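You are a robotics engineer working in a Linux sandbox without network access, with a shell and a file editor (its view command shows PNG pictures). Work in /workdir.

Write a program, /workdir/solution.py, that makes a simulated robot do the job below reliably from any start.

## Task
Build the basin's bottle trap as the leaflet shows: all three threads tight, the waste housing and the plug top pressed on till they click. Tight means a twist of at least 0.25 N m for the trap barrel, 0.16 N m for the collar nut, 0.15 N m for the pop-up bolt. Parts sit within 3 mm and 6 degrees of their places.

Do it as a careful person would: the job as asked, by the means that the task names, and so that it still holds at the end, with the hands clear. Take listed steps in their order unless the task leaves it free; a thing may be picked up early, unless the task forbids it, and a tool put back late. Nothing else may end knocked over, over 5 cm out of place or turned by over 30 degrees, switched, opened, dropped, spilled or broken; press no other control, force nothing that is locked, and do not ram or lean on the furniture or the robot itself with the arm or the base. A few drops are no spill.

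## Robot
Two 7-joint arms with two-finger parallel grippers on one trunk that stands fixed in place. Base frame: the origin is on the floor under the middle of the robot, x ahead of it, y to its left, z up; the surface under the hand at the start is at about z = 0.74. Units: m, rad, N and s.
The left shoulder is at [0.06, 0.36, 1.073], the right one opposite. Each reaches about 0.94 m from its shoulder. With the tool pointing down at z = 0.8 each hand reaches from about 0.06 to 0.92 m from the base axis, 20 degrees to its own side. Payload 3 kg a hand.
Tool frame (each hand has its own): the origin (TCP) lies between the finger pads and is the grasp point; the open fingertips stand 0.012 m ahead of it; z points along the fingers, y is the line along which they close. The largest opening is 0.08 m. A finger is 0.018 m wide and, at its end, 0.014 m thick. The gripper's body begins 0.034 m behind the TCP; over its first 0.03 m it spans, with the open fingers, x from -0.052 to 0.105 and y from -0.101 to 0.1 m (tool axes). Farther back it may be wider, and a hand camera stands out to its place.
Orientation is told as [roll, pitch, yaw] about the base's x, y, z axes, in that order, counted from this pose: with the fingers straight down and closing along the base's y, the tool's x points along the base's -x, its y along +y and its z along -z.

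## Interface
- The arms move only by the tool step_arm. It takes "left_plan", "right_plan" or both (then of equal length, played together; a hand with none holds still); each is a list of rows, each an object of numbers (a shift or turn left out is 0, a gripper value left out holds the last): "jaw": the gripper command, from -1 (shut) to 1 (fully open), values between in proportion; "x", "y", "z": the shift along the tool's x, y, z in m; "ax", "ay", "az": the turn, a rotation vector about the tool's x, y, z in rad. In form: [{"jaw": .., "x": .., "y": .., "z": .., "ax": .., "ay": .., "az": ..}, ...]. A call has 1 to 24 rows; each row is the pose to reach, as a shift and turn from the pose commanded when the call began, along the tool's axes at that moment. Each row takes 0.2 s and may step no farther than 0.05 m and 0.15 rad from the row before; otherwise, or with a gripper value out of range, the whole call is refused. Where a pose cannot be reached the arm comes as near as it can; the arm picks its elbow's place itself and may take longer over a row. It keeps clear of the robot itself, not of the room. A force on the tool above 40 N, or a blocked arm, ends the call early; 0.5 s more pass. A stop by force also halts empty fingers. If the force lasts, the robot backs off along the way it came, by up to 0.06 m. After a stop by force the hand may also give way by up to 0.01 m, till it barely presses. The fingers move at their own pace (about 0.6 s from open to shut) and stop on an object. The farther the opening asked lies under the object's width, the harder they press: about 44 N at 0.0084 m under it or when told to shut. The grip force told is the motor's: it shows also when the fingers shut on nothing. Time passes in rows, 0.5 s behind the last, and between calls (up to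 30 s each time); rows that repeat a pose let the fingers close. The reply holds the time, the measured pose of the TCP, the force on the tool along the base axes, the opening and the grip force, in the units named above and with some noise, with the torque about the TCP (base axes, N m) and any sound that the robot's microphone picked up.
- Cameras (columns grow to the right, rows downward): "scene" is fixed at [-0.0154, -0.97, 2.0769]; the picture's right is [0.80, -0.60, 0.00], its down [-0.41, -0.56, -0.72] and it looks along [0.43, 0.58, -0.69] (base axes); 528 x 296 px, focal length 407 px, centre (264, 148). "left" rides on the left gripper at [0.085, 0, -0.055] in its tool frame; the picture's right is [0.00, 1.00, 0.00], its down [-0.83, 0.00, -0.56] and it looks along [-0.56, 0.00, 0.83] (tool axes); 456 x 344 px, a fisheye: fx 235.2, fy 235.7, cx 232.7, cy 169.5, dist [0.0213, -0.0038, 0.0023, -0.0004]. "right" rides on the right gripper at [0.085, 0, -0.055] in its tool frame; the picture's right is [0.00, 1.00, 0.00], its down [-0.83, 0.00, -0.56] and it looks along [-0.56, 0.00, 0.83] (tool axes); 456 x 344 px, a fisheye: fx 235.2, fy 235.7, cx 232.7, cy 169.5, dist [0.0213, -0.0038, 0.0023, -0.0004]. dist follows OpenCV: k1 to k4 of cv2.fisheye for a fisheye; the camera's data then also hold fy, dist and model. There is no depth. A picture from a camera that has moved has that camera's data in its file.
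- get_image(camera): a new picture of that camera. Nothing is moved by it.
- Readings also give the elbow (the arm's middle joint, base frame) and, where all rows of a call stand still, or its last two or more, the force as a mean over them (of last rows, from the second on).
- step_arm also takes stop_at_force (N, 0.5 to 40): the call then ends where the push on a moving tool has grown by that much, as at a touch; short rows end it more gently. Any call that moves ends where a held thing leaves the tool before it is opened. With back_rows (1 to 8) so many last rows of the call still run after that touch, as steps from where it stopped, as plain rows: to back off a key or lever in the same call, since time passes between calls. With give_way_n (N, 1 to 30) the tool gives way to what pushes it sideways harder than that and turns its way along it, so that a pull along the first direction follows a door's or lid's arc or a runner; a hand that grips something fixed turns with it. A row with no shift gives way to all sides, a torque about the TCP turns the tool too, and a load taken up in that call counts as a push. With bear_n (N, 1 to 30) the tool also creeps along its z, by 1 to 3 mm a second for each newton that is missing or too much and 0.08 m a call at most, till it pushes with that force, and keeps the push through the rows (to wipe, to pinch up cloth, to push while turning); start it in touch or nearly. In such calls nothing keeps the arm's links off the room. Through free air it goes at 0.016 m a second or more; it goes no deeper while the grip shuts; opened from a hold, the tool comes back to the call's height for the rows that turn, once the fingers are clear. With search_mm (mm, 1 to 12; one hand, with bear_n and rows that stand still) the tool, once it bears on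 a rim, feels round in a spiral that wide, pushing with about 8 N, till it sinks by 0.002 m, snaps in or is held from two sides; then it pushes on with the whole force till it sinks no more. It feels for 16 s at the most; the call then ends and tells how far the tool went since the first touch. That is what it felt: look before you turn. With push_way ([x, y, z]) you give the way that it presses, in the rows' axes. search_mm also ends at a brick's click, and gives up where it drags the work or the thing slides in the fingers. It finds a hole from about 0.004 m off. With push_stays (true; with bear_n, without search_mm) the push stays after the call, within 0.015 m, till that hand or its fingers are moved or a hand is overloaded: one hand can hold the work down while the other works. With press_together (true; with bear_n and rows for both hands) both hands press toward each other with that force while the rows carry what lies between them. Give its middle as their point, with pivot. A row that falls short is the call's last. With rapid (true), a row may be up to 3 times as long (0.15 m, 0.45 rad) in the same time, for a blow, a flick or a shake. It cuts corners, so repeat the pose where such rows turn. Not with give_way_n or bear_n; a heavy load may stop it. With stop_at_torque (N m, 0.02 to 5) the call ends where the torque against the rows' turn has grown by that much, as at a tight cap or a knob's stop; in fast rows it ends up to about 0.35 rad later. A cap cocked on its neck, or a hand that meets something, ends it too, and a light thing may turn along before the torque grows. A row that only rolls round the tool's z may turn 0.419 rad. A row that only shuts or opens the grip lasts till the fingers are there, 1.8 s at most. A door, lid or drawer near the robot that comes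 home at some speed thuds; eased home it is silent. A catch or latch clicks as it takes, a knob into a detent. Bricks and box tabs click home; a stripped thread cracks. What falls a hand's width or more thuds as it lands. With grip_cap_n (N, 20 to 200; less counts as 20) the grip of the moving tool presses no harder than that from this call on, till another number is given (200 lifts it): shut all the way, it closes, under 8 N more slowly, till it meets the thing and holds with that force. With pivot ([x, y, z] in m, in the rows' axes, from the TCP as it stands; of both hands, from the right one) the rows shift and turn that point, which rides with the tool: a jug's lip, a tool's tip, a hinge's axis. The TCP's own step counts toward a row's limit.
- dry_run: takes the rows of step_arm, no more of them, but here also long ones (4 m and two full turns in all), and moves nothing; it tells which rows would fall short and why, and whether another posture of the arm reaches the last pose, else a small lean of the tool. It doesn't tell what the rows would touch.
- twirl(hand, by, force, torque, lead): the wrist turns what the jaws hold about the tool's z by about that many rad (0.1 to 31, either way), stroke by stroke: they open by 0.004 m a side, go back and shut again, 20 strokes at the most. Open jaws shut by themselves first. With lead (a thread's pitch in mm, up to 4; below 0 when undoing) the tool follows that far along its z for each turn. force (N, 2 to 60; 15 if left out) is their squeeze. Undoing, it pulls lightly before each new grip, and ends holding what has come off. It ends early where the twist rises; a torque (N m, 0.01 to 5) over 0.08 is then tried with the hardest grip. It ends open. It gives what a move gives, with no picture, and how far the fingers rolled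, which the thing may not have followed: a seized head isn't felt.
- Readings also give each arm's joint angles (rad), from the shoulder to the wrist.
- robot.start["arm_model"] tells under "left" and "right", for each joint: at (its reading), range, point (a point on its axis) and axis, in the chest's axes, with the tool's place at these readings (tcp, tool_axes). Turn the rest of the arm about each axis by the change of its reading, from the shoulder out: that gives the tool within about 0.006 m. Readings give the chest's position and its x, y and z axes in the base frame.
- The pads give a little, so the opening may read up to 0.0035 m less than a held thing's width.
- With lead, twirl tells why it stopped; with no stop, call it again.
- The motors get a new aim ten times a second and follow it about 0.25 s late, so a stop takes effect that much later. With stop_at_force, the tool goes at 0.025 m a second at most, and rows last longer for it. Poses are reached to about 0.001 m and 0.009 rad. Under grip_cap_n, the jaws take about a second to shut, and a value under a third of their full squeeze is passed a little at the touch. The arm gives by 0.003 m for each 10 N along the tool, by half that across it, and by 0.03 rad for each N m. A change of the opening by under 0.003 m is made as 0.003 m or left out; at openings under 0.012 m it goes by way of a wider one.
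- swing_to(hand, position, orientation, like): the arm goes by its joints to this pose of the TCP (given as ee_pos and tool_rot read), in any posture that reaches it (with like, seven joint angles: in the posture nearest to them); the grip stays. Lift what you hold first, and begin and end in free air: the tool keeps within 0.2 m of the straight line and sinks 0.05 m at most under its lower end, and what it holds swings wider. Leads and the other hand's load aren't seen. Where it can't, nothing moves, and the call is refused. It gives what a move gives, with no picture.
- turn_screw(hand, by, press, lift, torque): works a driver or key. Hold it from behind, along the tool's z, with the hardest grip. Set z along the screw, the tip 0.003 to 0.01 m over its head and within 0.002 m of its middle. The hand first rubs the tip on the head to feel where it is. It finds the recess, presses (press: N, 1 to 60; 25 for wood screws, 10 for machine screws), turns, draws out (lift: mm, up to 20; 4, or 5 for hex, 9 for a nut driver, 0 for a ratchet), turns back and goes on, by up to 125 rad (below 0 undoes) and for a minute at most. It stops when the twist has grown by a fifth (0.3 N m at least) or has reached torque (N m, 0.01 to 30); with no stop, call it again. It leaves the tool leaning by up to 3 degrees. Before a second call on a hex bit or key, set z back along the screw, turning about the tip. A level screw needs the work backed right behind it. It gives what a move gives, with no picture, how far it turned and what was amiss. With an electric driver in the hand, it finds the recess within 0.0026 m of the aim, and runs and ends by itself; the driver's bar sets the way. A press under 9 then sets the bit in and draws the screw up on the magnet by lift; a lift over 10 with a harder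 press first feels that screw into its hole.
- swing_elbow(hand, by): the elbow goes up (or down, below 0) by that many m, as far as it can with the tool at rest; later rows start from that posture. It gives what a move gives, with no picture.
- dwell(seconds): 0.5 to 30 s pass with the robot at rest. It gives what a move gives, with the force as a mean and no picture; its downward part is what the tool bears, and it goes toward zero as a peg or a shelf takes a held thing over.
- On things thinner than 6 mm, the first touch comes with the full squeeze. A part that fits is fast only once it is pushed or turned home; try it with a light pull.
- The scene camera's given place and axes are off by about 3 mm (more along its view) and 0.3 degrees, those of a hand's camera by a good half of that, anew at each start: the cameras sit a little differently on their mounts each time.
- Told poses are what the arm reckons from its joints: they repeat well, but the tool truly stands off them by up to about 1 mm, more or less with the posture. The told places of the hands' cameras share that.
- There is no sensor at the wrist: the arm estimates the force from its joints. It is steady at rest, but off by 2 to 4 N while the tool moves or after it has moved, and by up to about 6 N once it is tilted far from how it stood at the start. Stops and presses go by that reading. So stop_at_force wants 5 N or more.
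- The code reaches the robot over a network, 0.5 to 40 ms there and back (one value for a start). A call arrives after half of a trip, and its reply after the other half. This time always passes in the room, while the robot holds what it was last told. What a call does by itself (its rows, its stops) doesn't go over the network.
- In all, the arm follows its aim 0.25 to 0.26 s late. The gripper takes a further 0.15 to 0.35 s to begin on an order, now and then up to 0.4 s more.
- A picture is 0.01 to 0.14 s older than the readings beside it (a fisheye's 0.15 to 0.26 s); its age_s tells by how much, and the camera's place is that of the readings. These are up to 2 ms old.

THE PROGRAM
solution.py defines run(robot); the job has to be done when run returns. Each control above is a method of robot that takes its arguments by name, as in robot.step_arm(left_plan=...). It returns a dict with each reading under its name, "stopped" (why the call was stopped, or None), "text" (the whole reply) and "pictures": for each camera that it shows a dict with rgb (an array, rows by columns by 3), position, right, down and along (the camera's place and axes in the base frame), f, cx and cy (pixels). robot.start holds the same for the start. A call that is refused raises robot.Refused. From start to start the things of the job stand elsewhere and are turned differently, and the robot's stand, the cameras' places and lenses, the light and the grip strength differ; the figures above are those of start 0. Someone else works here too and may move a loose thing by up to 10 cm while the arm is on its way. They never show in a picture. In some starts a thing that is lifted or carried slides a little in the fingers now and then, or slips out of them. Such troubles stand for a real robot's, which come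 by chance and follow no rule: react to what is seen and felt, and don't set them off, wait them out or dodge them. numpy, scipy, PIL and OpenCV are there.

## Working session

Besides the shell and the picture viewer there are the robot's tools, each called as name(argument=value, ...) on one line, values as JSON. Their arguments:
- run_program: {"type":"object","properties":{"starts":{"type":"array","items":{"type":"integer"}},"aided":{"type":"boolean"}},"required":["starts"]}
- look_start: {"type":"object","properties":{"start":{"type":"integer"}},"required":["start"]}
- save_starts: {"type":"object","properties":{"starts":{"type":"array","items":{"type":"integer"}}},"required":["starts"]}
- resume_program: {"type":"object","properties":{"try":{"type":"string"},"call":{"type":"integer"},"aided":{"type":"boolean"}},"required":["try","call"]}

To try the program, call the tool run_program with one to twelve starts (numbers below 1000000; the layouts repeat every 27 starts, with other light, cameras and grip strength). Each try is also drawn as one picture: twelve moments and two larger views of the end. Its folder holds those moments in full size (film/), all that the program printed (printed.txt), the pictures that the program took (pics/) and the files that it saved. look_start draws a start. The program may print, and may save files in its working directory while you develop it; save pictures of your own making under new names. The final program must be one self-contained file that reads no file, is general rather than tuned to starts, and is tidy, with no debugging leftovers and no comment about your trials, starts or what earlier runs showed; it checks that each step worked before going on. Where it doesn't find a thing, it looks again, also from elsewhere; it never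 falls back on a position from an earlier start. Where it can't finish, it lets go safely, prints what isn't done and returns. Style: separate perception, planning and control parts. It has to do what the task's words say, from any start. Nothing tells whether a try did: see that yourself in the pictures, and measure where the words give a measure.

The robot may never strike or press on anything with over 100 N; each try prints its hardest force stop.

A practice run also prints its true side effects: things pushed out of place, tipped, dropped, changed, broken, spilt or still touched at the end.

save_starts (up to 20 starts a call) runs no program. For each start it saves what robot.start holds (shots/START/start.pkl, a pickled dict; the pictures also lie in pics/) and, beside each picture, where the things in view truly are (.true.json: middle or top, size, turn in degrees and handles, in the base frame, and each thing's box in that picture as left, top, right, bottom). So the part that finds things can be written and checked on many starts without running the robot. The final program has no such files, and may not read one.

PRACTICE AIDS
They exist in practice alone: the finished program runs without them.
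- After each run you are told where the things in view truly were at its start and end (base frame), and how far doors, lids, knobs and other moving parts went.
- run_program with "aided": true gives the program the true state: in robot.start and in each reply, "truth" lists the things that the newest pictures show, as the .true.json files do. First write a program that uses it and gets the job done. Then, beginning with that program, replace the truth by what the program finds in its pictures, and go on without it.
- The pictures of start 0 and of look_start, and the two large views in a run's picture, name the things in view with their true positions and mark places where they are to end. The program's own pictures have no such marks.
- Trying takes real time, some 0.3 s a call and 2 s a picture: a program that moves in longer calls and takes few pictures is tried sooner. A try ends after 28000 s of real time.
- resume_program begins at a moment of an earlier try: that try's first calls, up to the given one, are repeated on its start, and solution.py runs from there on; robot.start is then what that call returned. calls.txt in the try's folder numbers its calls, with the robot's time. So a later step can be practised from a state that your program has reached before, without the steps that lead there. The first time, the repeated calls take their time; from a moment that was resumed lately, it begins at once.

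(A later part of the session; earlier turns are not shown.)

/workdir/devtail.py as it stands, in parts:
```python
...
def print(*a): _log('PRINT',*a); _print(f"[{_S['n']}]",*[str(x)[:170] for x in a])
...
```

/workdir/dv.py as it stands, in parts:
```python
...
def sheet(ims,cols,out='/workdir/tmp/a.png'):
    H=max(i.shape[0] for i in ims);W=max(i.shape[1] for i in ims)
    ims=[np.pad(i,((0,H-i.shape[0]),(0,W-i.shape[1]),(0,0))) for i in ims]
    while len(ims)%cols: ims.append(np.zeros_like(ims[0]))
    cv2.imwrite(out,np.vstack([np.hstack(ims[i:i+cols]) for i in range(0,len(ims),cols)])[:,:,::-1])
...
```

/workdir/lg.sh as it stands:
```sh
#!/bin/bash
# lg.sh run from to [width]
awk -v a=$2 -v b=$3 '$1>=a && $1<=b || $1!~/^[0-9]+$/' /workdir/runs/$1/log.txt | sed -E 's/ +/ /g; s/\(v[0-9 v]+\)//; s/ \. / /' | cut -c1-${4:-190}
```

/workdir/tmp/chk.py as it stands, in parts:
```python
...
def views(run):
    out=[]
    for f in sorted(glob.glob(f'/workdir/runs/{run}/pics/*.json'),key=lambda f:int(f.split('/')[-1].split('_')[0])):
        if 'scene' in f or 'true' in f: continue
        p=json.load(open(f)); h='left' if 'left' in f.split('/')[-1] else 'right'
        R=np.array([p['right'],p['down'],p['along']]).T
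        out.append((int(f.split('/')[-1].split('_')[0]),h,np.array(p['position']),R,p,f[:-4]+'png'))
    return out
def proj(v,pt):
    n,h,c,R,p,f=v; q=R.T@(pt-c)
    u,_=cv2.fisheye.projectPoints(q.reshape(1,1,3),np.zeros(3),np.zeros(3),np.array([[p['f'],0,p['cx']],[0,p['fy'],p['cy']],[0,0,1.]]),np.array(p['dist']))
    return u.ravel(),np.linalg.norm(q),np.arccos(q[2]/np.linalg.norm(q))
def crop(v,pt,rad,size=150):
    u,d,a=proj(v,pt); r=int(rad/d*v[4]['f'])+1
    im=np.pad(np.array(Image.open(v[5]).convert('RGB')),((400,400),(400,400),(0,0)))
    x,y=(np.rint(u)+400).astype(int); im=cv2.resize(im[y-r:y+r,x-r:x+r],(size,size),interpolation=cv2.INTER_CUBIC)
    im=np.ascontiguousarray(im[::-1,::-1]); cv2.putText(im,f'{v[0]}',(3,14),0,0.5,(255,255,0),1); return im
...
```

```bash
cd /workdir && ./lg.sh 064_start447 95 240 200 | grep -v 'travel\|_leave\|look_at\|swing'
```

```text
 95 154 fit_held sieve <16.1 -0.1 59.4 t164.2 x-134>  -> (0.4987 <16.1 -0.2 59.4 t164.1 x-134>) d[0.0001, -0.0001, -0.0] a0.001 mid[0.7898, -0.0305, 0.8552] TRUTH [0.79, -0.03, 0.855] t1 y-93.0 
 95 154 hold_as left <16.1 -0.2 59.4 t164.1 x-134>
 95 154 fit_slid sieve <16.1 -0.1 59.4 t164.2 x-134>  -> (0.5008 <16.2 -0.3 59.4 t164.1 x-134>) d[0.0001, -0.0001, -0.0] a0.003 mid[0.7898, -0.0305, 0.8552] TRUTH [0.79, -0.03, 0.855] t1 y-93.0 
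 95 154 aim_at base  ((sieve <790.4 -31.3 825.9 t0.2 x-106>) (sieve <789.6 -30.4 826.2 t0.5 x-60>)) -> True <789.1 -30.8 748.1 t0.1 x-0>TRUTH [0.79, -0.03, 0.776] t0 y-90.0 
 95 154 lower left <788.5 -30.4 823.5 t164.1 x165> 0.04205 0.001
 96 157 feel left <788.5 -30.4 868.6 t164.1 x165> -> 0.0009271 at<788.8 -30.6 867.7 t164.1 x165> F[0.9, 0.0, 1.4] 
 98 162 feel left <788.5 -30.4 819.5 t164.1 x165> 0.003 -> 0.0007094 at<788.4 -30.4 818.8 t164.1 x165> F[-0.3, 1.4, 1.3] 
 98 162 sink left <788.5 -30.4 823.5 t164.1 x165> 0.04505 0.004 -> -0.004705 
 98 162 let_go left 0.0125
 105 170 fit_on_trap sieve  -> (0.488 <788.7 -31.1 751.8 t0.0 x-0>) mid[0.7887, -0.0311, 0.7808] TRUTH [0.789, -0.031, 0.781] t0 y-92.0 
 105 170 ===== seal real1260 cpu251
 105 170 inspect seal
 105 170 to_trap seal -> Carry(0.3 right G<26.3 7.0 14.0 t180.0 x105>w0.0036) cpu2
 111 183 refit seal <721.6 104.2 756.7 t0.0 x-156>  -> (0.693 <722.4 104.1 756.7 t0.0 x-156>) mid[0.7224, 0.1041, 0.7591] TRUTH [0.722, 0.105, 0.759] t0 y-90.0 
 114 185 refit seal <722.4 104.1 756.7 t0.0 x-156>  -> (0.731 <722.4 104.2 756.6 t0.0 x-156>) mid[0.7224, 0.1042, 0.759] TRUTH [0.722, 0.105, 0.759] t0 y-90.0 
 114 185 take right seal G<26.3 7.0 14.0 t180.0 x105>w0.0036
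 118 191 feel right <701.2 87.2 770.6 t180.0 x-51> -> 0.0009743 at<701.7 87.2 769.8 t179.9 x-51> F[-0.8, -0.3, 1.4] 
 120 193 grip right 0.0036 20 -> None w0.0036 f34.1 
 122 195 fit_held seal <0.0 -27.2 14.0 t180.0 x105>  -> (0.733 <0.3 -26.8 14.2 t179.8 x105>) d[0.0003, 0.0004, 0.0002] a0.004 mid[0.7219, 0.1039, 0.7891] TRUTH [0.722, 0.103, 0.79] t0 y-93.0 
 122 195 hold_as right <0.3 -26.8 14.2 t179.8 x105>
 122 195 put_on right seal [24]
 128 202 fit_held seal <0.3 -26.8 14.2 t179.8 x105>  -> (0.7424 <0.6 -26.5 14.3 t179.7 x105>) d[0.0003, 0.0003, 0.0002] a0.001 mid[0.7887, -0.0308, 0.8343] TRUTH [0.789, -0.031, 0.835] t0 y-101.0 
 128 202 hold_as right <0.6 -26.5 14.3 t179.7 x105>
 128 202 fit_slid seal <0.3 -26.8 14.2 t179.8 x105>  -> (0.7449 <1.2 -26.0 14.2 t179.7 x105>) d[0.0009, 0.0007, 0.0001] a0.003 mid[0.7886, -0.0315, 0.8344] TRUTH [0.789, -0.031, 0.835] t0 y-101.0 
 128 202 aim_at base  ((seal <790.0 -31.2 831.2 t0.3 x-119>) (seal <788.7 -30.8 831.9 t0.0 x-165>)) -> True <790.2 -31.5 747.6 t0.2 x-0>TRUTH [0.79, -0.031, 0.776] t0 y-90.0 
 128 202 lower right <766.8 -44.0 816.0 t179.7 x-60> 0.002396 inf
 129 206 feel right <766.8 -44.0 821.4 t179.7 x-60> -> 0.0004663 at<767.3 -44.0 821.4 t179.7 x-60> F[0.0, -1.4, -0.2] 
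 131 209 feel right <766.8 -44.0 812.0 t179.7 x-60> 0.003 -> 0.004784 at<767.1 -44.2 816.8 t179.7 x-60> F[0.3, -1.6, 0.8] 
 131 209 sink right <766.8 -44.0 816.0 t179.7 x-60> 0.005396 0.004 -> 0.0007716 
 131 209 let_go right 0.0125
 138 218 fit_on_trap seal  -> (0.701 <790.3 -31.7 797.1 t14.0 x1>) mid[0.7905, -0.0322, 0.7994] TRUTH [0.79, -0.031, 0.8] t13 y-102.0 
 138 218 press_on seal 8 ()
 142 223 aim_at seal  -> True <790.5 -31.4 797.1 t14.0 x1>TRUTH [0.79, -0.031, 0.8] t13 y-102.0 
 142 223 press right <798.1 -30.6 814.7 t173.0 x15> 8 False
 146 229 feel right <798.1 -30.6 802.7 t173.0 x15> 0.003 -> 0.01827 at<798.5 -30.2 821.0 t172.8 x15> F[-2.8, 1.9, 2.4] 
 147 230 push right 0.0025 -> None z0.8179 F[-2.4, 2.1, 2.9] 
 148 231 push right 0.0025 -> None z0.8170 F[-3.1, 1.3, 4.9] 
 149 232 push right 0.0025 -> None z0.8163 F[-1.5, 1.9, 7.7] 
 150 234 push right 0.0025 -> None z0.8155 F[-2.2, 2.3, 9.6] 
 151 235 push right -0.012 -> None z0.8222 F[-3.7, 0.7, 0.9] 
 157 242 fit_on_trap seal  -> (0.7237 <789.9 -31.2 796.0 t12.8 x-1>) mid[0.7904, -0.031, 0.7984] TRUTH [0.79, -0.03, 0.799] t12 y-97.0 
 157 242 press_on seal 12 (<798.1 -30.6 814.7 t173.0 x15>)
 161 247 aim_at seal  -> True <790.0 -31.2 796.1 t12.8 x-1>TRUTH [0.79, -0.03, 0.799] t12 y-97.0 
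 161 247 press right <789.1 -23.6 813.8 t173.0 x-75> 12 False
 166 254 feel right <789.1 -23.6 801.8 t173.0 x-75> 0.003 -> 0.01961 at<789.1 -23.8 821.4 t173.0 x-75> F[-1.9, 0.5, 2.7] 
 167 255 push right 0.0025 -> None z0.8207 F[-2.3, 0.7, 5.6] 
 168 256 push right 0.0025 -> None z0.8170 F[-2.2, 0.9, 5.0] 
 169 257 push right 0.0025 -> None z0.8164 F[-3.4, 0.1, 8.0] 
 170 259 push right 0.0025 -> None z0.8162 F[-3.6, 0.4, 11.0] 
 171 260 push right 0.0025 -> None z0.8159 F[-5.4, -0.3, 16.0] 
 172 261 push right -0.0145 -> None z0.8226 F[-0.6, 1.0, 1.7] 
 178 268 fit_on_trap seal  -> (0.727 <791.5 -31.3 796.9 t16.1 x1>) mid[0.7913, -0.0307, 0.7992] TRUTH [0.79, -0.03, 0.8] t14 y-96.0 
 178 268 press_on seal 16 (<798.1 -30.6 814.7 t173.0 x15> <789.1 -23.6 813.8 t173.0 x-75>)
 182 273 aim_at seal  -> True <791.8 -31.2 796.8 t15.9 x1>TRUTH [0.79, -0.03, 0.8] t14 y-96.0 
 182 273 press right <798.6 -28.0 814.4 t173.0 x15> 16 False
 185 279 feel right <798.6 -28.0 802.4 t173.0 x15> 0.003 -> 0.007321 at<799.1 -27.6 809.7 t173.0 x15> F[-0.6, -1.3, 1.9] 
 186 280 push right 0.0025 -> None z0.8094 F[-1.5, -1.9, 5.3] 
 187 281 push right 0.0025 -> None z0.8092 F[-2.0, -1.8, 8.8] 
 188 282 push right 0.0025 -> None z0.8090 F[-2.5, -2.0, 10.9] 
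 189 284 push right 0.0025 -> None z0.8087 F[-4.8, -1.7, 15.7] 
 190 285 push right 0.0025 -> None z0.8086 F[-6.6, -2.6, 18.9] 
 191 286 push right -0.0145 -> None z0.8113 F[-0.2, -0.9, 0.1] 
 197 294 fit_on_trap seal  -> (0.7003 <791.4 -31.2 796.4 t14.6 x1>) mid[0.7913, -0.0307, 0.7987] TRUTH [0.79, -0.03, 0.799] t12 y-98.0 
 197 294 press_on seal 20 (<798.1 -30.6 814.7 t173.0 x15> <789.1 -23.6 813.8 t173.0 x-75> <798.6 -28.0 814.4 t173.0 x15>)
 201 301 aim_at seal  -> True <791.2 -31.0 796.3 t14.5 x0>TRUTH [0.79, -0.03, 0.799] t12 y-98.0 
 201 301 press right <798.0 -27.9 814.0 t173.0 x-165> 20 False
 206 308 feel right <798.0 -27.9 802.0 t173.0 x-165> 0.003 -> 0.01271 at<798.4 -28.0 814.7 t172.9 x-165> F[-0.7, -0.1, 1.6] 
 207 309 push right 0.0025 -> None z0.8145 F[-0.2, -0.3, 5.1] 
 208 310 push right 0.0025 -> None z0.8143 F[-0.6, -0.4, 8.0] 
 209 312 push right 0.0025 -> None z0.8142 F[-2.0, -1.1, 10.9] 
 210 313 push right 0.0025 -> None z0.8140 F[-3.7, -2.1, 15.8] 
 211 314 push right 0.0025 -> None z0.8136 F[-5.2, -3.0, 19.1] 
 212 315 push right 0.0025 -> None z0.8134 F[-7.4, -4.2, 22.2] 
 213 316 push right -0.017 -> None z0.8167 F[-0.7, -0.4, 0.1] 
 219 323 fit_on_trap seal  -> (0.6708 <791.1 -30.4 795.4 t9.7 x-0>) mid[0.7915, -0.0303, 0.7978] TRUTH [0.791, -0.03, 0.798] t9 y-98.0 
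 219 323 move_aside seal
 219 323 inspect seal
 219 323 to_free_spot -> Carry(8.5 right G<-2.0 -27.2 16.4 t138.0 x-0>w0.0036) 
 226 334 take right seal G<-2.0 -27.2 16.4 t138.0 x-0>w0.0036
 229 339 feel right <792.7 -57.3 813.1 t147.3 x2> -> 0.0009876 at<793.6 -57.4 813.4 t147.3 x2> F[-1.8, 0.0, 3.0] 
 232 343 grip right 0.0036 20 -> None w0.0026 f20.8 
 234 344 fit_held seal <-9.5 -27.2 13.6 t138.0 x-0>  -> (0.3388 <-9.4 -26.4 13.9 t138.2 x-0>) d[0.0001, 0.0008, 0.0003] a0.004 mid[0.7922, -0.0322, 0.8264] TRUTH [0.793, -0.036, 0.821] t4 y-104.0 
 234 344 fit_slid seal <-9.5 -27.2 13.6 t138.0 x-0>  -> (0.3668 <-10.9 -24.5 21.5 t118.9 x24>) d[-0.0013, 0.0027, 0.0079] a0.423 mid[0.7958, -0.0339, 0.819] TRUTH [0.793, -0.036, 0.821] t4 y-104.0 
 234 344 hold_as right <-9.4 -26.4 13.9 t138.2 x-0>
 236 347 settle base <790.2 -31.5 747.6 t0.2 x-0> 1 -> 0.2319 TRUTH [0.792, -0.035, 0.813] t4 y-96.0
 236 347 settle base <790.2 -31.5 784.8 t0.2 x-0> 1 -> 0.1383 TRUTH [0.792, -0.035, 0.813] t4 y-96.0
 236 347 sees_taker_risen right 0.03718 -> False 
 236 347 set_down right [96]
 238 352 PRINT While fitting the seal: the right arm fell short of its aim
 238 352 recover
 238 352 set_down right
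 240 357 STOPPED stopped in row 21 (right hand): the force on the tool passed its limit at 51 N (the readings are from after the stop); the commanded pose is now the measured one
 240 357 PRINT While fitting the seal: stopped in row 21 (right hand): the force on the tool passed its limit at 51 N (the readings are from after the stop); the commanded pose is now the measured one
 240 357 recover
 240 357 set_down right
```

```bash
cd /workdir && ./lg.sh 064_start448 112 290 170 | grep -v 'travel\|_leave\|look_at\|swing'; sed -n 14,112p src/20_shapes.py
```

```text
 113 178 refit seal <672.7 106.0 756.7 t0.0 x48>  -> (0.7581 <672.8 106.0 756.9 t0.0 x48>) mid[0.6728, 0.106, 0.7593] TRUTH [0.672, 0.105, 0.759] t0 y-90.0 
 113 178 take left seal G<23.6 13.6 14.0 t180.0 x120>w0.0036
 116 184 feel left <678.3 132.6 770.9 t180.0 x168> -> 0.0006167 at<677.8 132.5 770.6 t179.7 x168> F[0.1, -1.0, 1.7] 
 118 187 grip left 0.0036 20 -> None w0.0037 f21.0 
 120 189 fit_held seal <0.0 -27.2 14.0 t180.0 x120>  -> (0.7274 <-0.2 -26.9 13.5 t179.6 x120>) d[-0.0002, 0.0003, -0.0005] a0.007 mid[0.6729, 0.1064, 0.7902] TRUTH [0.672
 120 189 hold_as left <-0.2 -26.9 13.5 t179.6 x120>
 120 189 put_on left seal [24]
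 125 196 STOPPED stopped in row 9 (left hand): the held thing left the tool; the commanded pose is now the measured one
 125 196 PRINT While fitting the seal: stopped in row 9 (left hand): the held thing left the tool; the commanded pose is now the measured one
 125 196 recover
 125 196 let_go left 0.023 0.04
 127 199 relocate seal <739.6 -30.3 831.1 t0.1 x61>
 138 216 fit_on_trap seal  -> (0 <741.9 -28.1 792.8 t0.3 x-0>) mid[0.7419, -0.0281, 0.7952] TRUTH [0.75, -0.028, 0.799] t44 y-73.0 cpu2
 138 216 find seal <739.6 -30.3 831.1 t0.1 x61>
 144 225 search seal  [0.6096, -0.1603] [0.8696, 0.0997] -> (0 None) 
 167 248 search seal  [0.5116, -0.4992] [0.9666, 0.4408] -> (0 None) 
 189 269 search seal  [0.5116, -0.4992] [0.9666, 0.4408] -> (0 None) 
 189 269 PRINT While fitting the seal: the seal is not to be seen
 189 269 recover
 189 269 relocate seal None
 199 286 fit_on_trap seal  -> (0.7337 <748.5 -28.2 797.0 t43.9 x-3>) mid[0.7501, -0.0278, 0.7988] TRUTH [0.75, -0.028, 0.799] t44 y-73.0 cpu2
 199 286 ===== seal real568 cpu68
 205 294 fit_on_trap seal  -> (0.4727 <744.2 -33.0 790.5 t31.0 x-3>) mid[0.7446, -0.0319, 0.7925] TRUTH [0.75, -0.028, 0.799] t44 y-73.0 
 211 304 fit_on_trap seal  -> (0 <741.3 -29.9 789.8 t0.2 x0>) mid[0.7413, -0.0298, 0.7922] TRUTH [0.75, -0.028, 0.799] t44 y-73.0 cpu3
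 211 304 inspect seal
 211 304 to_trap seal -> None 
 211 304 move_aside seal
 211 304 inspect seal
 211 304 to_free_spot -> None 
 211 304 to_free_spot -> None 
 211 304 to_free_spot -> None 
 211 304 to_free_spot -> None 
 211 304 PRINT While fitting the seal: no hand has room there
 211 304 recover
 211 304 relocate seal <744.2 -33.0 790.0 t31.0 x-3>
 221 328 fit_on_trap seal  -> (0.7537 <748.6 -28.2 796.9 t43.7 x-3>) mid[0.7503, -0.0278, 0.7986] TRUTH [0.75, -0.028, 0.799] t44 y-73.0 cpu2
 221 328 ===== seal real661 cpu79
 227 336 fit_on_trap seal  -> (0.4731 <744.1 -33.1 790.7 t29.0 x-3>) mid[0.7445, -0.032, 0.7928] TRUTH [0.75, -0.028, 0.799] t44 y-73.0 
 233 345 fit_on_trap seal  -> (0 <740.8 -29.5 790.4 t0.2 x0>) mid[0.7408, -0.0295, 0.7928] TRUTH [0.75, -0.028, 0.799] t44 y-73.0 cpu3
 233 345 inspect seal
 233 345 to_trap seal -> None 
 233 345 move_aside seal
 233 345 inspect seal
 233 345 to_free_spot -> None 
 233 345 to_free_spot -> None 
 233 345 to_free_spot -> None 
 233 345 to_free_spot -> None 
 233 345 PRINT While fitting the seal: no hand has room there
 233 345 recover
 233 345 relocate seal <744.1 -33.1 790.0 t29.0 x-3>
 243 369 fit_on_trap seal  -> (0.6938 <748.5 -28.3 797.5 t43.6 x-3>) mid[0.7502, -0.028, 0.7992] TRUTH [0.75, -0.028, 0.799] t44 y-73.0 cpu2
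 243 369 ===== seal real745 cpu91
 249 377 fit_on_trap seal  -> (0.4381 <743.1 -34.3 788.3 t38.7 x-4>) mid[0.7435, -0.0328, 0.7902] TRUTH [0.75, -0.028, 0.799] t44 y-73.0 
 255 387 fit_on_trap seal  -> (0 <740.9 -29.3 790.5 t0.3 x0>) mid[0.7409, -0.0293, 0.7929] TRUTH [0.75, -0.028, 0.799] t44 y-73.0 cpu3
 255 387 inspect seal
 255 387 to_trap seal -> None 
 255 387 move_aside seal
 255 387 inspect seal
 255 387 to_free_spot -> None 
 255 387 to_free_spot -> None 
 255 387 to_free_spot -> None 
 255 387 to_free_spot -> None 
 255 387 PRINT While fitting the seal: no hand has room there
 255 387 recover
 255 387 relocate seal <743.1 -34.3 788.3 t38.7 x-4>
 265 410 fit_on_trap seal  -> (0.7642 <748.7 -28.3 797.3 t43.4 x-3>) mid[0.7503, -0.0279, 0.7991] TRUTH [0.75, -0.028, 0.799] t44 y-73.0 cpu2
 265 410 ===== seal real840 cpu103
 271 419 fit_on_trap seal  -> (0.4305 <744.0 -33.6 790.5 t26.4 x-3>) mid[0.7444, -0.0326, 0.7926] TRUTH [0.75, -0.028, 0.799] t44 y-73.0 
 277 428 fit_on_trap seal  -> (0 <739.9 -29.6 791.6 t0.5 x-0>) mid[0.74, -0.0296, 0.794] TRUTH [0.75, -0.028, 0.799] t44 y-73.0 cpu3
 277 428 inspect seal
 277 428 to_trap seal -> None 
 277 428 move_aside seal
 277 428 inspect seal
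 277 428 to_free_spot -> Carry(6.1 right G<-12.1 -31.8 16.1 t149.4 x-15>w0.0036) 
 284 446 PRINT While fitting the seal: the seal is not where it was
 284 446 recover
 284 446 relocate seal <744.0 -33.6 790.0 t26.4 x-3>
    "holder with base": Shape("wood", Lathe([
        (0, 0, 0), (45, 0, .5), (45, 19.7, .3), (43, 22, .3), (28, 22, .3), (28, 42, .2), (25.1, 42, 0), (25.1, 55, 0),
        (24.3, 56, .5), (22.5, 56, 1), (22.5, 4, .3), (0, 4, 0)])),
    "base": Shape("white", Lathe([
        (0, 0, 0), (28.1, 0, 0), (28, 42, .2), (25.1, 42, 0), (25.1, 55, 0), (24.3, 56, .5),
        (22.5, 56, 1), (22.5, 4, .3), (0, 4, 0)])),
    "sieve": Shape("green", Lathe([
        (0, 0, 0), (20.2, 0, 0), (20.2, 21, 0), (21, 21, 0), (21, 24.5, 1), (18.2, 24.5, 1), (18.2, 3, 0), (4, 3, 0),
        (4, 57, 0), (3, 58, .3), (0, 58, 0)])),
    "stem": Shape("green", Lathe([(0, 36, 0), (4, 36, 0), (4, 57, 0), (3, 58, .3), (0, 58, 0)])),
    "seal": Shape("blue", Lathe([(25.4, .6, 0), (28.9, 0, 0), (29, 4.8, .3), (25.3, 4.8, .3)])),
    "barrel": Shape("white", Lathe([
        (26.2, 0, 1), (28.5, 0, .5), (29.1, .6, 0), (29, 12.3, 0), (27.4, 12.6, .2), (27.4, 55.2, .2), (24.3, 58, .2),
        (20.2, 58, .3), (20.2, 71.2, 0), (19.3, 72, .5), (17.9, 72, 1), (17.9, 54, .3), (24, 54, 0), (24, 14, 0),
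        (26, 14, 0)]), Lathe([
            (13, 23, 0), (15.8, 23, 0), (15.8, 54, .1), (16.9, 54, .2), (16.9, 63, 0), (15.9, 64, .5), (13, 64, 1)],
            Pose(OUTLET_HEIGHT * Z, axes_from(X, Y)))),
    "tube": Shape("neutral", Lathe([(13, 0, 1), (15, 0, .3), (16, 1, 0), (16, 97, 0), (15, 98, .3), (13, 98, 1)])),
    "washer": Shape("red", Lathe([(16.6, .1, 0), (19.6, .1, 0), (19.6, 6.8, .3), (16.6, 6.8, .3)])),
    "nut": Shape("white", Lathe([
        (21, 0, 1), (25, 0, .5), (24.9, 20.1, 0), (24.1, 21, .5), (16.3, 21, 1), (16.3, 20.5, 0), (21, 18, 0)])),
    "housing": Shape("white", Lathe([
        (16.5, 0, 1), (20, 0, .5), (20, 14, 0), (25, 14, 0), (28.1, 18.2, 0), (28.1, 37.3, .5), (27.6, 37.8, 0),
        (22.6, 37.8, .3), (22.6, 42, .5), (20.6, 42, 1), (20.6, 18, 0), (16.5, 18, 0)])),
    "gasket": Shape("black", Lathe([(23.6, .7, 0), (28.9, .3, 0), (28.9, 6, .2), (23.4, 6, .2)])),
    "flange": Shape("neutral", Lathe([
        (5.5, 0, 0), (19, 0, .3), (19, 15.8, 0), (29.5, 15.8, 0), (29.5, 16.2, .3), (27, 19, .5), (17.9, 19, 1),
        (16.5, 2.8, .2), (5.1, 2.8, 1)])),
    "bolt": Shape("brass", Lathe([
        (0, 0, 0), (2.7, 0, .3), (3.8, 1.5, 0), (3.8, 12, 0), (10, 12, .3), (10.8, 13, .3), (10.8, 47.5, .3),
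        (10, 48.5, .3), (3.7, 48.5, 0), (3.7, 59, 0), (2.9, 60, .3), (0, 60, 0)])),
    "plug": Shape("neutral", Lathe([
        (5.2, 0, 1), (14.8, 0, .5), (14.8, 11.5, 0), (28.3, 11.5, .5), (29, 12.3, 0), (29, 16.6, 0), (29, 17, .3),
        (22, 18.8, 0), (12, 20.4, 0), (0, 21, 0), (0, 11, 0), (4, 11, 0)])),
}

# Places on the board, from the holder in its middle.
FIXTURES = {"holder": (0, 0, 0), "peg": (0.06, 0.32, 0), "socket": (-0.07, -0.315, 0)}
RAILS = ((-0.068, 0.135), (-0.068, -0.225))
DISC = (0.06, -0.14)
RAILS_HALF, RAILS_Z = np.array([0.036, 0.02]), BOARD_Z + 0.009

# How a thing may rest, the likeliest first: the tilt of its axis in degrees.
RESTS = {
    "base": (0, 90), "seal": (0,), "sieve": (0, 90), "washer": (0,), "gasket": (0,), "bolt": (90,),
    "barrel": (93, 103, 0), "housing": (0, 90, 180), "nut": (0, 180, 90), "flange": (0, 180, 56), "tube": (0, 90),
    "plug": (0, 180, 24),
}

# The leaflet's steps. Heights are those of the part's foot over the board: where it ends, where it comes
# to rest when it is only put on, and where it may first meet a rim. It is aimed at the axis of its taker,
# and has gone in if the hand stops no more than the slack too high.
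Step = namedtuple("Step", "seat rest entry taker slack")
STEPS = {
    "base": Step(0.0, 0.0, 0.022, "holder", 0.005),
    "sieve": Step(0.004, 0.004, 0.056, "base", 0.001),
    "seal": Step(0.042, 0.042, 0.056, "base", np.inf),
    "barrel": Step(0.047, 0.053, 0.056, "base", 0.0018),
    "tube": Step(0.062, 0.062, 0.119, "barrel", 0.003),
    "washer": Step(0.119, 0.119, 0.160, "tube", np.inf),
    "nut": Step(0.109, 0.115, 0.160, "tube", 0.0025),
    "housing": Step(0.144, 0.145, 0.160, "tube", 0.003),
    "gasket": Step(0.182, 0.182, 0.186, "housing", np.inf),
    "flange": Step(0.174, 0.174, 0.186, "housing", 0.0),
    "bolt": Step(0.163, 0.170, 0.177, "flange", 0.0026),
    "plug": Step(0.212, 0.213, 0.223, "bolt", 0.003),
}
# With these parts the fingertips have to stay over a rim, at this height; let go, the part slides down the rest.
FINGER_STOPS = {"sieve": 0.0615, "seal": 0.056, "washer": 0.160, "gasket": 0.186, "flange": 0.1935}

# Threads: the pitch, the twist asked for, the squeeze under which the fingers slip at about twice that,
# and the part that the other hand holds against it.
Thread = namedtuple("Thread", "pitch twist squeeze counter")
THREADS = {
    "barrel": Thread(0.002, 0.25, 29, "base"),
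    "nut": Thread(0.002, 0.16, 24, "barrel"),
    "bolt": Thread(0.00125, 0.15, 42, "housing"),
}
RINGS = ("seal", "washer", "gasket")
CLICKS = ("housing", "plug")

# Where the fingers take a part: its width there and the height of their lowest corner over its foot.
HOLDS = {
    "base": (0.056, 0.028), "sieve": (0.008, 0.048), "seal": (0.0036, 0.002), "barrel": (0.040, 0.0605),
    "tube": (0.032, 0.074), "washer": (0.0048, 0.0038), "nut": (0.050, 0.0105), "housing": (0.056, 0.018),
    "gasket": (0.0059, 0.0022), "flange": (0.059, 0.0095), "bolt": (0.022, 0.0325), "plug": (0.058, 0.0045),
}
HOLDS_UPSIDE_DOWN = {
    "nut": (0.05, 0.004), "housing": (0.056, 0.005), "flange": (0.038, 0.005), "plug": (0.0296, 0.0115),
}
# The opening with which the fingertips press a part home.
PRESS_OPENINGS = {"seal": 0.0525, "washer": 0.0345, "gasket": 0.048, "housing": 0.032, "plug": 0.0}


def squared(name, pose):
    """The same pose with a round part's x axis turned to point up, so that the fingers can close level."""
    if SHAPES[name].round and 0.03 < pose.tilt < np.pi - 0.03:
        return Pose(pose.t, axes_from(pose.axis, Z))
    return pose
```

```bash
cd /workdir && python - <<'EOF'
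import sys; sys.path.insert(0,'/workdir/tmp')
from chk import *
ims=[]
for run,a,b,pt in (('064_start447',126,240,(0.79,-0.031,0.8)),('064_start448',120,212,(0.74,-0.03,0.8))):
    pt=np.array(pt); n=0
    for v in views(run):
        if a<=v[0]<=b:
            u,d,an=proj(v,pt)
            if d<0.2 and an<0.6: ims.append(crop(v,pt,0.05,170))
    while len(ims)%8: ims.append(np.zeros_like(ims[0]))
print(len(ims)); sheet(ims,8)
EOF
```

```text
24
```

View /workdir/tmp/a.png

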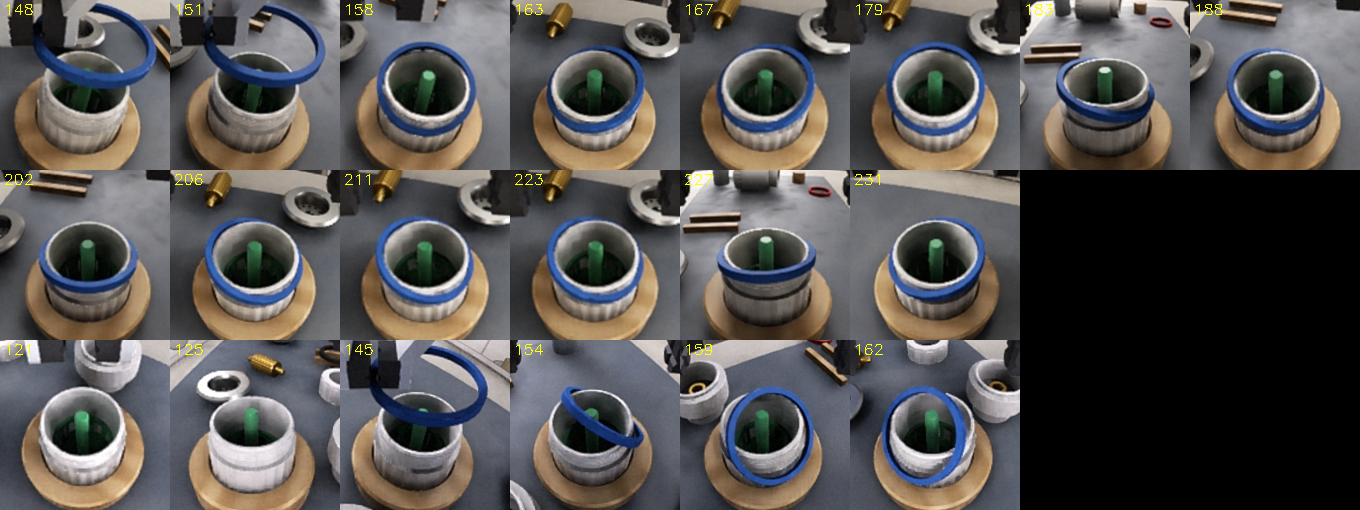

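```bash
cd /workdir && grep -n "def press_poses" -A34 src/40_planning.py; sed -n 112,300p src/20_shapes.py
```

```text
532:    def press_poses(self, world, name, tried=()):
533-        """Poses for pressing on a part's top with the fingertips: (cost, hand, tool) for each.
534-
535-        They are cheaper across the ways that were tried, and with a finger on the high side of a part that is askew.
536-        """
537-        pose, options = world.things[name], []
538-        top, askew = pose(SHAPES[name].height * Z), np.cross(Z, pose.axis)
539-
540-        def aim(tool):
541-            return 2 * sum(abs(tool.R[:, 1] @ t.R[:, 1]) for t in tried) + 12 * abs(tool.R[:, 1] @ askew)
542-
543-        for hand, pitch in product(HANDS, np.radians([0, -7, 7, -14, 14])):
544-            tip = np.array([-PAD_HALF * np.sign(pitch), 0, 0.012])
545-            tools = [Pose(top - pointing(spin, pitch) @ tip, pointing(spin, pitch)) for spin in SPINS]
546-            ways = [[tool.shifted(0.003 * Z), tool.shifted(HOVER * Z)] for tool in tools]
547-            costs = self.costs(world.changed(**{name: None}), hand, ways, PRESS_OPENINGS[name], world.built)
548-            options += [(cost + 8 * abs(pitch) + aim(tool), hand, tool)
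549-                        for cost, tool in zip(costs, tools) if np.isfinite(cost)]
550-        return options
551-
552-    def viewpoints(self, world, point, distance, other_hand=None, pitches=(0, -18, 18, 34), bearings=(0.0,)):
553-        """Tool poses from which a hand's camera has a free view of a point: (cost, hand, tool) for each."""
554-        tools = []
555-        for spin, pitch, bearing in product(SPINS, np.radians(pitches), bearings):
556-            R = pointing(spin, pitch)
557-            sight = R @ turn(bearing * Y) @ CAMERA.axis
558-            eye = point - distance * sight
559-            line = point - np.outer(np.arange(0.04, distance, 0.01), sight)
560-            hidden = any(SHAPES[name].hides(pose.local(line[:1]), pose.local(eye))[0]
561-                         for name, pose in world.things.items() if name in world.built)
562-            if not (hidden or other_hand and hand_distance(line, *other_hand).min() < 0.015):
563-                tools.append(Pose(eye - R @ CAMERA.t, R))
564-        found = []
565-        for hand in HANDS:
566-            costs = self.costs(world, hand, [[tool] for tool in tools], 0.08, (), other_hand, -0.005)
    return pose


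def upright(pose):
    return Pose(pose.t, axes_from(Z, pose.R[:, 0]))


def end_for_end(name, pose):
    return pose.turned(np.pi * pose.R[:, 0], pose(SHAPES[name].middle))


def as_before(name, last, pose):
    """The tube's ends look alike: lying, its top is taken to point as it last did, or away from where it stood."""
    away = last.axis + 5 * (pose(SHAPES[name].middle) - last.t) * (1, 1, 0)
    return end_for_end(name, pose) if name == "tube" and pose.tilt > 0.8 and pose.axis @ away < 0 else pose


def is_upside_down(name, pose):
    return name in HOLDS_UPSIDE_DOWN and pose.tilt > 2.4


class World:
    """Where the board and the parts are, as last seen, and which parts are built in."""

    def __init__(self):
        self.board, self.things, self.built = None, {}, []

    def changed(self, **things):
        """A copy in which these things lie elsewhere or, with None, are left out."""
        world = copy.copy(self)
        world.things = {name: pose for name, pose in {**self.things, **things}.items() if pose is not None}
        return world

    def set_board(self, board):
        self.board = board
        self.things.update({name: Pose(board(np.array(place, float))) for name, place in FIXTURES.items()})

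    def floor(self, points, margin=0.0):
        """The height of what lies under the points: the table, the board or the rails on it."""
        if self.board is None:
            return np.full(points.shape[:-1], BOARD_Z)
        p = self.board.local(points)
        height = np.full(points.shape[:-1], TABLE_Z)
        for (x, y), half, top in [((0, 0), BOARD_HALF, BOARD_Z), *((at, RAILS_HALF, RAILS_Z) for at in RAILS)]:
            height[(np.abs(p[..., 0] - x) < half[0] + margin) & (np.abs(p[..., 1] - y) < half[1] + margin)] = top
        return height

    def credit(self, points):
        """How much a find counts at each point: not at all off the table's front or within the leaflet's easel,
        and less just before the leaflet, whose drawings look like the parts."""
        if self.board is None:
            return np.ones(points.shape[:-1])
        x, y, _ = np.moveaxis(self.board.local(points), -1, 0)
        before_leaflet = (x > 0.138) & (y > -0.37) & (y < 0.16)
        return np.where(before_leaflet, 0.72 * (x < 0.19), x > -BOARD_HALF[0] - 0.06)

    def depth_in_floor(self, name, pose):
        """How deep a part's body would stick in its floor. One that is level is borne under its middle."""
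        skin, level = pose(SHAPES[name].body), abs(pose.axis[2]) > 0.999
        floor = self.floor(pose(SHAPES[name].middle[None])) if level else self.floor(skin, -0.003)
        return (floor - skin[:, 2]).max()

    def lay(self, name, pose):
        """Notes a loose part's pose: upright if it nearly is, and raised out of its floor if it was seen too low."""
        if pose.tilt < 0.035:
            pose = pose.turned(np.cross(pose.axis, Z), pose(SHAPES[name].middle))
        self.things[name] = squared(name, pose.shifted(np.clip(self.depth_in_floor(name, pose), 0, 0.005) * Z))

    def others(self, *names):
        return [(name, pose) for name, pose in self.things.items() if name not in names]

    def middle(self, name):
        return self.things[name](SHAPES[name].middle)

    def top(self, name):
        return self.things[name](SHAPES[name].skin)[:, 2].max()

    def stands_plainly(self, name):
        """Whether a part stands upright and well within the board."""
        pose = self.things[name]
        return pose.tilt < 0.1 and (BOARD_HALF - np.abs(self.board.local(pose.t)[:2])).min() > 0.01

    def trap_top(self):
        return max(self.top(name) for name in ("holder", *self.built))

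    def loose(self):
        return [name for name in STEPS if name in self.things and name not in self.built]

    def with_trap(self, change):
        """A copy in which the change of pose is made to all the parts that are built in."""
        return self.changed(**{name: change(self.things[name]) for name in self.built})

    def change_trap(self, change):
        self.things.update(self.with_trap(change).things)

    def before(self, name):
        """A copy in which all the steps before this part's are done."""
        world = self.changed()
        world.built = list(STEPS)[:list(STEPS).index(name)]
        for earlier in world.built:
            if earlier not in self.built:
                world.things[earlier] = world.place_for(earlier, STEPS[earlier].seat)
        return world

    def place_for(self, name, height):
        """The upright pose at this height over the board on the axis of the part that takes this one."""
        taker = STEPS[name].taker
        return Pose(self.things[taker](SHAPES[taker].height * Z)).at_height(BOARD_Z + height)

    def stood_up(self, name):
        """The upright pose that a part would have if it were stood up about the place where it is held."""
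        height = (HOLDS[name][1] + PAD_HALF) * Z
        return Pose(self.things[name](height) - height)

    def is_at_trap(self, pose):
        return np.linalg.norm((pose.t - self.board.t)[:2]) < 0.03

    def aside(self, name):
        """How far a part's middle is from the trap's axis."""
        return np.linalg.norm((self.middle(name) - self.board.t)[:2])

    def proud(self, name):
        """How far a part stands over its seat."""
        return self.things[name].t[2] - BOARD_Z - STEPS[name].seat

    def is_put_on(self, name):
        """Whether a part sits on the trap, straight and as deep as it goes without being pressed or turned.

        The trap has play in the holder, so a part that has gone deep into its taker may stand farther off.
        """
        step, pose = STEPS[name], self.things[name]
        off = np.linalg.norm((pose.t - self.place_for(name, 0).t)[:2])
        if name in RINGS:
            straight = off < 0.005 and pose.tilt < 0.33
            high_side = (SHAPES[name].radius - 0.003) * np.sin(pose.tilt)
            highest = step.entry - 0.001 - high_side if name == "washer" else max(step.entry - 0.002, step.rest + 0.004)
        else:
            straight = off < (0.006 if step.entry > step.rest + 0.005 else 0.003) and pose.tilt < 0.12
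            highest = step.rest + 0.0035
        return straight and step.seat - 0.004 < pose.t[2] - BOARD_Z < highest
```

```bash
cd /workdir && grep -n "def fit_on_trap" -A62 src/30_perception.py; grep -n "def to_free_spot" -A36 src/40_planning.py; grep -n "^def grasps\|^def ring_grasps\|def .*grasp" src/*.py
```

```text
345:def fit_on_trap(name, views, world):
346-    """Fits a part that should sit on the trap's axis, at any height that it may have there and turned any way."""
347-    step, others, seat = STEPS[name], world.others(name), world.place_for(name, STEPS[name].seat)
348-    name = "stem" if name == "sieve" else name
349-    shifts = lattice([0.001 * X, 0.001 * Y, Z], (2, 2, 0))
350-    shifts = np.concatenate([shifts + z * Z for z in np.arange(0, step.entry - step.seat + 0.003, 0.0015)])
351-    guesses = [seat] if SHAPES[name].round else spun(seat, np.arange(0, 2 * np.pi, 0.07))
352-    starts = likeliest(name, guesses, shifts, views, others)
353-    best = max((settle(name, start, views, others, ON_TRAP, known=True) for start in starts), key=itemgetter(0))
354-    if best[0] < SURE:
355-        starts = [starts[1], starts[1].at_height(BOARD_Z + step.entry)]
356-        if name in RINGS:
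357-            high = seat.at_height(BOARD_Z + step.entry - 0.006)
358-            hanging = [high.turned(0.01 / SHAPES[name].radius * heading(spin), high.t) for spin in SPINS]
359-            starts.append(likeliest(name, hanging, lattice(0.0015 * np.eye(3), (2, 2, 2)), views, others)[1])
360-        for start in starts:
361-            askew = settle(name, sharpen(name, start, views, others, 0.003, 0.16), views, others, known=True)
362-            if askew[0] > 1.25 * best[0]:
363-                best = askew
364-    return best[0] * (colour_share(name, best[1], views, others=others)[0] > 0.35), best[1]
365-
366-
367-def fit_lean(views, world):
368-    """The turn about its foot by which the trap, believed to stand upright, leans in the holder."""
369-    leans = lattice([0.015 * X, 0.015 * Y], (10, 10))
370-    scores = [sum(edge_score(name, world.things[name].turned(lean, world.board.t), views)[0, 0]
371-                  for name in world.built if name in ("barrel", "nut", "housing")) for lean in leans]
372-    return leans[np.argmax(scores)]
373-
374-
375-def thread_ripple(pose, view):
376-    """How strongly the picture ripples with the pitch of the bolt's thread at the bolt's foot."""
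377-    heights = np.arange(0.002, 0.0105, 0.0001)
378-    bearings = azimuth(pose.local(view.camera.t)) + np.linspace(-0.9, 0.9, 13)
379-    points = pose(np.array([[0.004 * heading(b) + z * Z for z in heights] for b in bearings]))
380-    seen = view.shows(points) & ~SHAPES["bolt"].hides(pose.local(points).reshape(-1, 3),
381-                                                      pose.local(view.camera.t)).reshape(points.shape[:2])
382-    if seen.mean() < 0.5:
383-        return np.nan
384-    light = np.log(cv2.remap(view.light, view.project(points).astype(np.float32), None, cv2.INTER_CUBIC).clip(0) + 20)
385-    light -= cv2.blur(light, (int(round(THREADS["bolt"].pitch / 0.0001)) | 1, 1))
386-    weights = seen * np.hanning(len(heights))
387-    waves = np.exp(2j * np.pi * np.outer(heights, np.linspace(0.92, 1.08, 5)) / THREADS["bolt"].pitch)
388-    lines = (light * weights) @ waves / weights.sum()
389-    return 100 * max(np.abs(np.exp(1j * lag * bearings) @ lines).max() for lag in np.arange(-3, 3.1, 0.5))
390-
391-
392-def best_views(views, point, count):
393-    """The nearest of the views that have the point in their picture."""
394-    near = [v for v in views if between(unit(point - v.camera.t), v.camera.axis) < 1.0]
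395-    return sorted(near, key=lambda v: np.linalg.norm(point - v.camera.t) + 0.1 * (not v.shows(point)))[:count]
396-
397-
398-def resting_poses(name, tilt):
399-    """The thing's poses on a floor at height 0 with its middle over the origin, for a tilt in degrees."""
400-    shape, level = SHAPES[name], tilt in (0, 180)
401-    rolls = (0,) if shape.round or level else (np.pi / 2 - OUTLET_DIP, OUTLET_DIP - np.pi / 2)
402-    for yaw in np.linspace(0, 2 * np.pi, 1 if shape.round and level else 24, endpoint=False):
403-        for roll in rolls:
404-            R = turn(yaw * Z) @ turn(np.radians(tilt) * Y) @ turn(roll * Z)
405-            middle = R @ shape.middle
406-            yield Pose([-middle[0], -middle[1], -(shape.skin @ R[2]).min()], R)
407-
445:    def to_free_spot(self, world, name):
446-        """The best way to take a part to where there is room: standing if it can, else as it rests now."""
447-        pose, carry = world.things[name], None
448-        if name in RINGS and world.is_at_trap(pose):
449-            carry = self.carry(world, name, hanging_grasps(name, pose), self.resting_targets(world, name, pose.R))
450-        if carry:
451-            return carry._replace(targets=[])
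452-        if 0 in RESTS[name]:
453-            carry = self.carry(world, name, placing_grasps(name), self.resting_targets(world, name, np.eye(3)))
454-        for lift in (0.0, 0.005):
455-            carry = carry or self.carry(world, name, shifting_grasps(name, pose), [
456-                target.shifted(lift * Z) for target in self.resting_targets(world, name, nearest_rest(name, pose))])
457-        return carry
458-
459-    def will_be_blocked(self, world, name):
460-        """Whether the trap, grown up to this part's step, will stand in the way of taking it."""
461-        later = world.before(name)
462-        if "barrel" in later.built:
463-            toward = azimuth(world.middle(name) - world.board.t)
464-            later.things["barrel"] = Pose(later.things["barrel"].t, turn(toward * Z))
465-        carry = self.to_trap(later, name)
466-        return carry is None or carry.cost > carry.grasp.cost + 3.0
467-
468-    def sweep(self, world, hand, name, other_hand=None, hover=HOVER):
469-        """The widest sweep of a hand round an upright part that it holds from above; None if there is none."""
470-        foot, best = world.stood_up(name), None
471-        spins = -np.linspace(0, 2 * np.pi, 48, endpoint=False)
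472-        for pitch in np.radians([0, 4, -4, 8, -8, 13, -13]):
473-            grasps = [top_grasp(name, spin, pitch) for spin in spins]
474-            ways = [[(foot @ grasp.tool).shifted(height * Z) for height in (0, hover)] for grasp in grasps]
475-            costs = self.costs(world.changed(**{name: None}), hand, ways, grasps[0].opening, world.built, other_hand)
476-            run = longest_run(costs < 3.0)
477-            trim = max(len(run) - 34, 0)
478-            run = run[trim // 2:len(run) - (trim + 1) // 2]
479-            angle = (len(run) - 1) * 2 * np.pi / len(spins)
480-            if angle > (best.angle if best else 0) + 0.5:
481-                best = Sweep(np.median(costs[run]) + 10 * abs(pitch) + 2 / angle, hand, grasps[run[0]].tool, angle)
src/40_planning.py:153:def grasp_at(centre, spin, pitch, width, gap, short=0.0, cost=0.0):
src/40_planning.py:159:def top_grasp(name, spin, pitch, gap=0.006, short=0.0):
src/40_planning.py:167:def upright_grasps(name, pitches, shorts=(0.0,)):
src/40_planning.py:180:def placing_grasps(name):
src/40_planning.py:190:def shifting_grasps(name, pose):
src/40_planning.py:223:def hanging_grasps(name, pose):
src/40_planning.py:234:def inverted_grasps(name):
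src/40_planning.py:244:def counter_grasps(name):
src/40_planning.py:338:    def pick_costs(self, world, hand, name, grasps):
src/40_planning.py:354:    def put_costs(self, world, hand, name, grasp, targets, slack=0.0):
src/40_planning.py:361:    def carry(self, world, name, grasps, targets):
src/40_planning.py:415:    def spots_for(self, world, hand, name, grasp, rested, planned):
src/40_planning.py:486:    def side_grasps(self, world, name):
src/40_planning.py:609:def release_opening(grasp):
src/50_control.py:269:    def close_in(self, hand, tool, grasp, squeeze=FIRM_SQUEEZE):
src/50_control.py:283:    def take(self, hand, name, grasp):
src/50_control.py:349:    def pass_over(self, giver, part, grasp):
src/60_job.py:447:    def fetch(self, name, hand, grasp):
```

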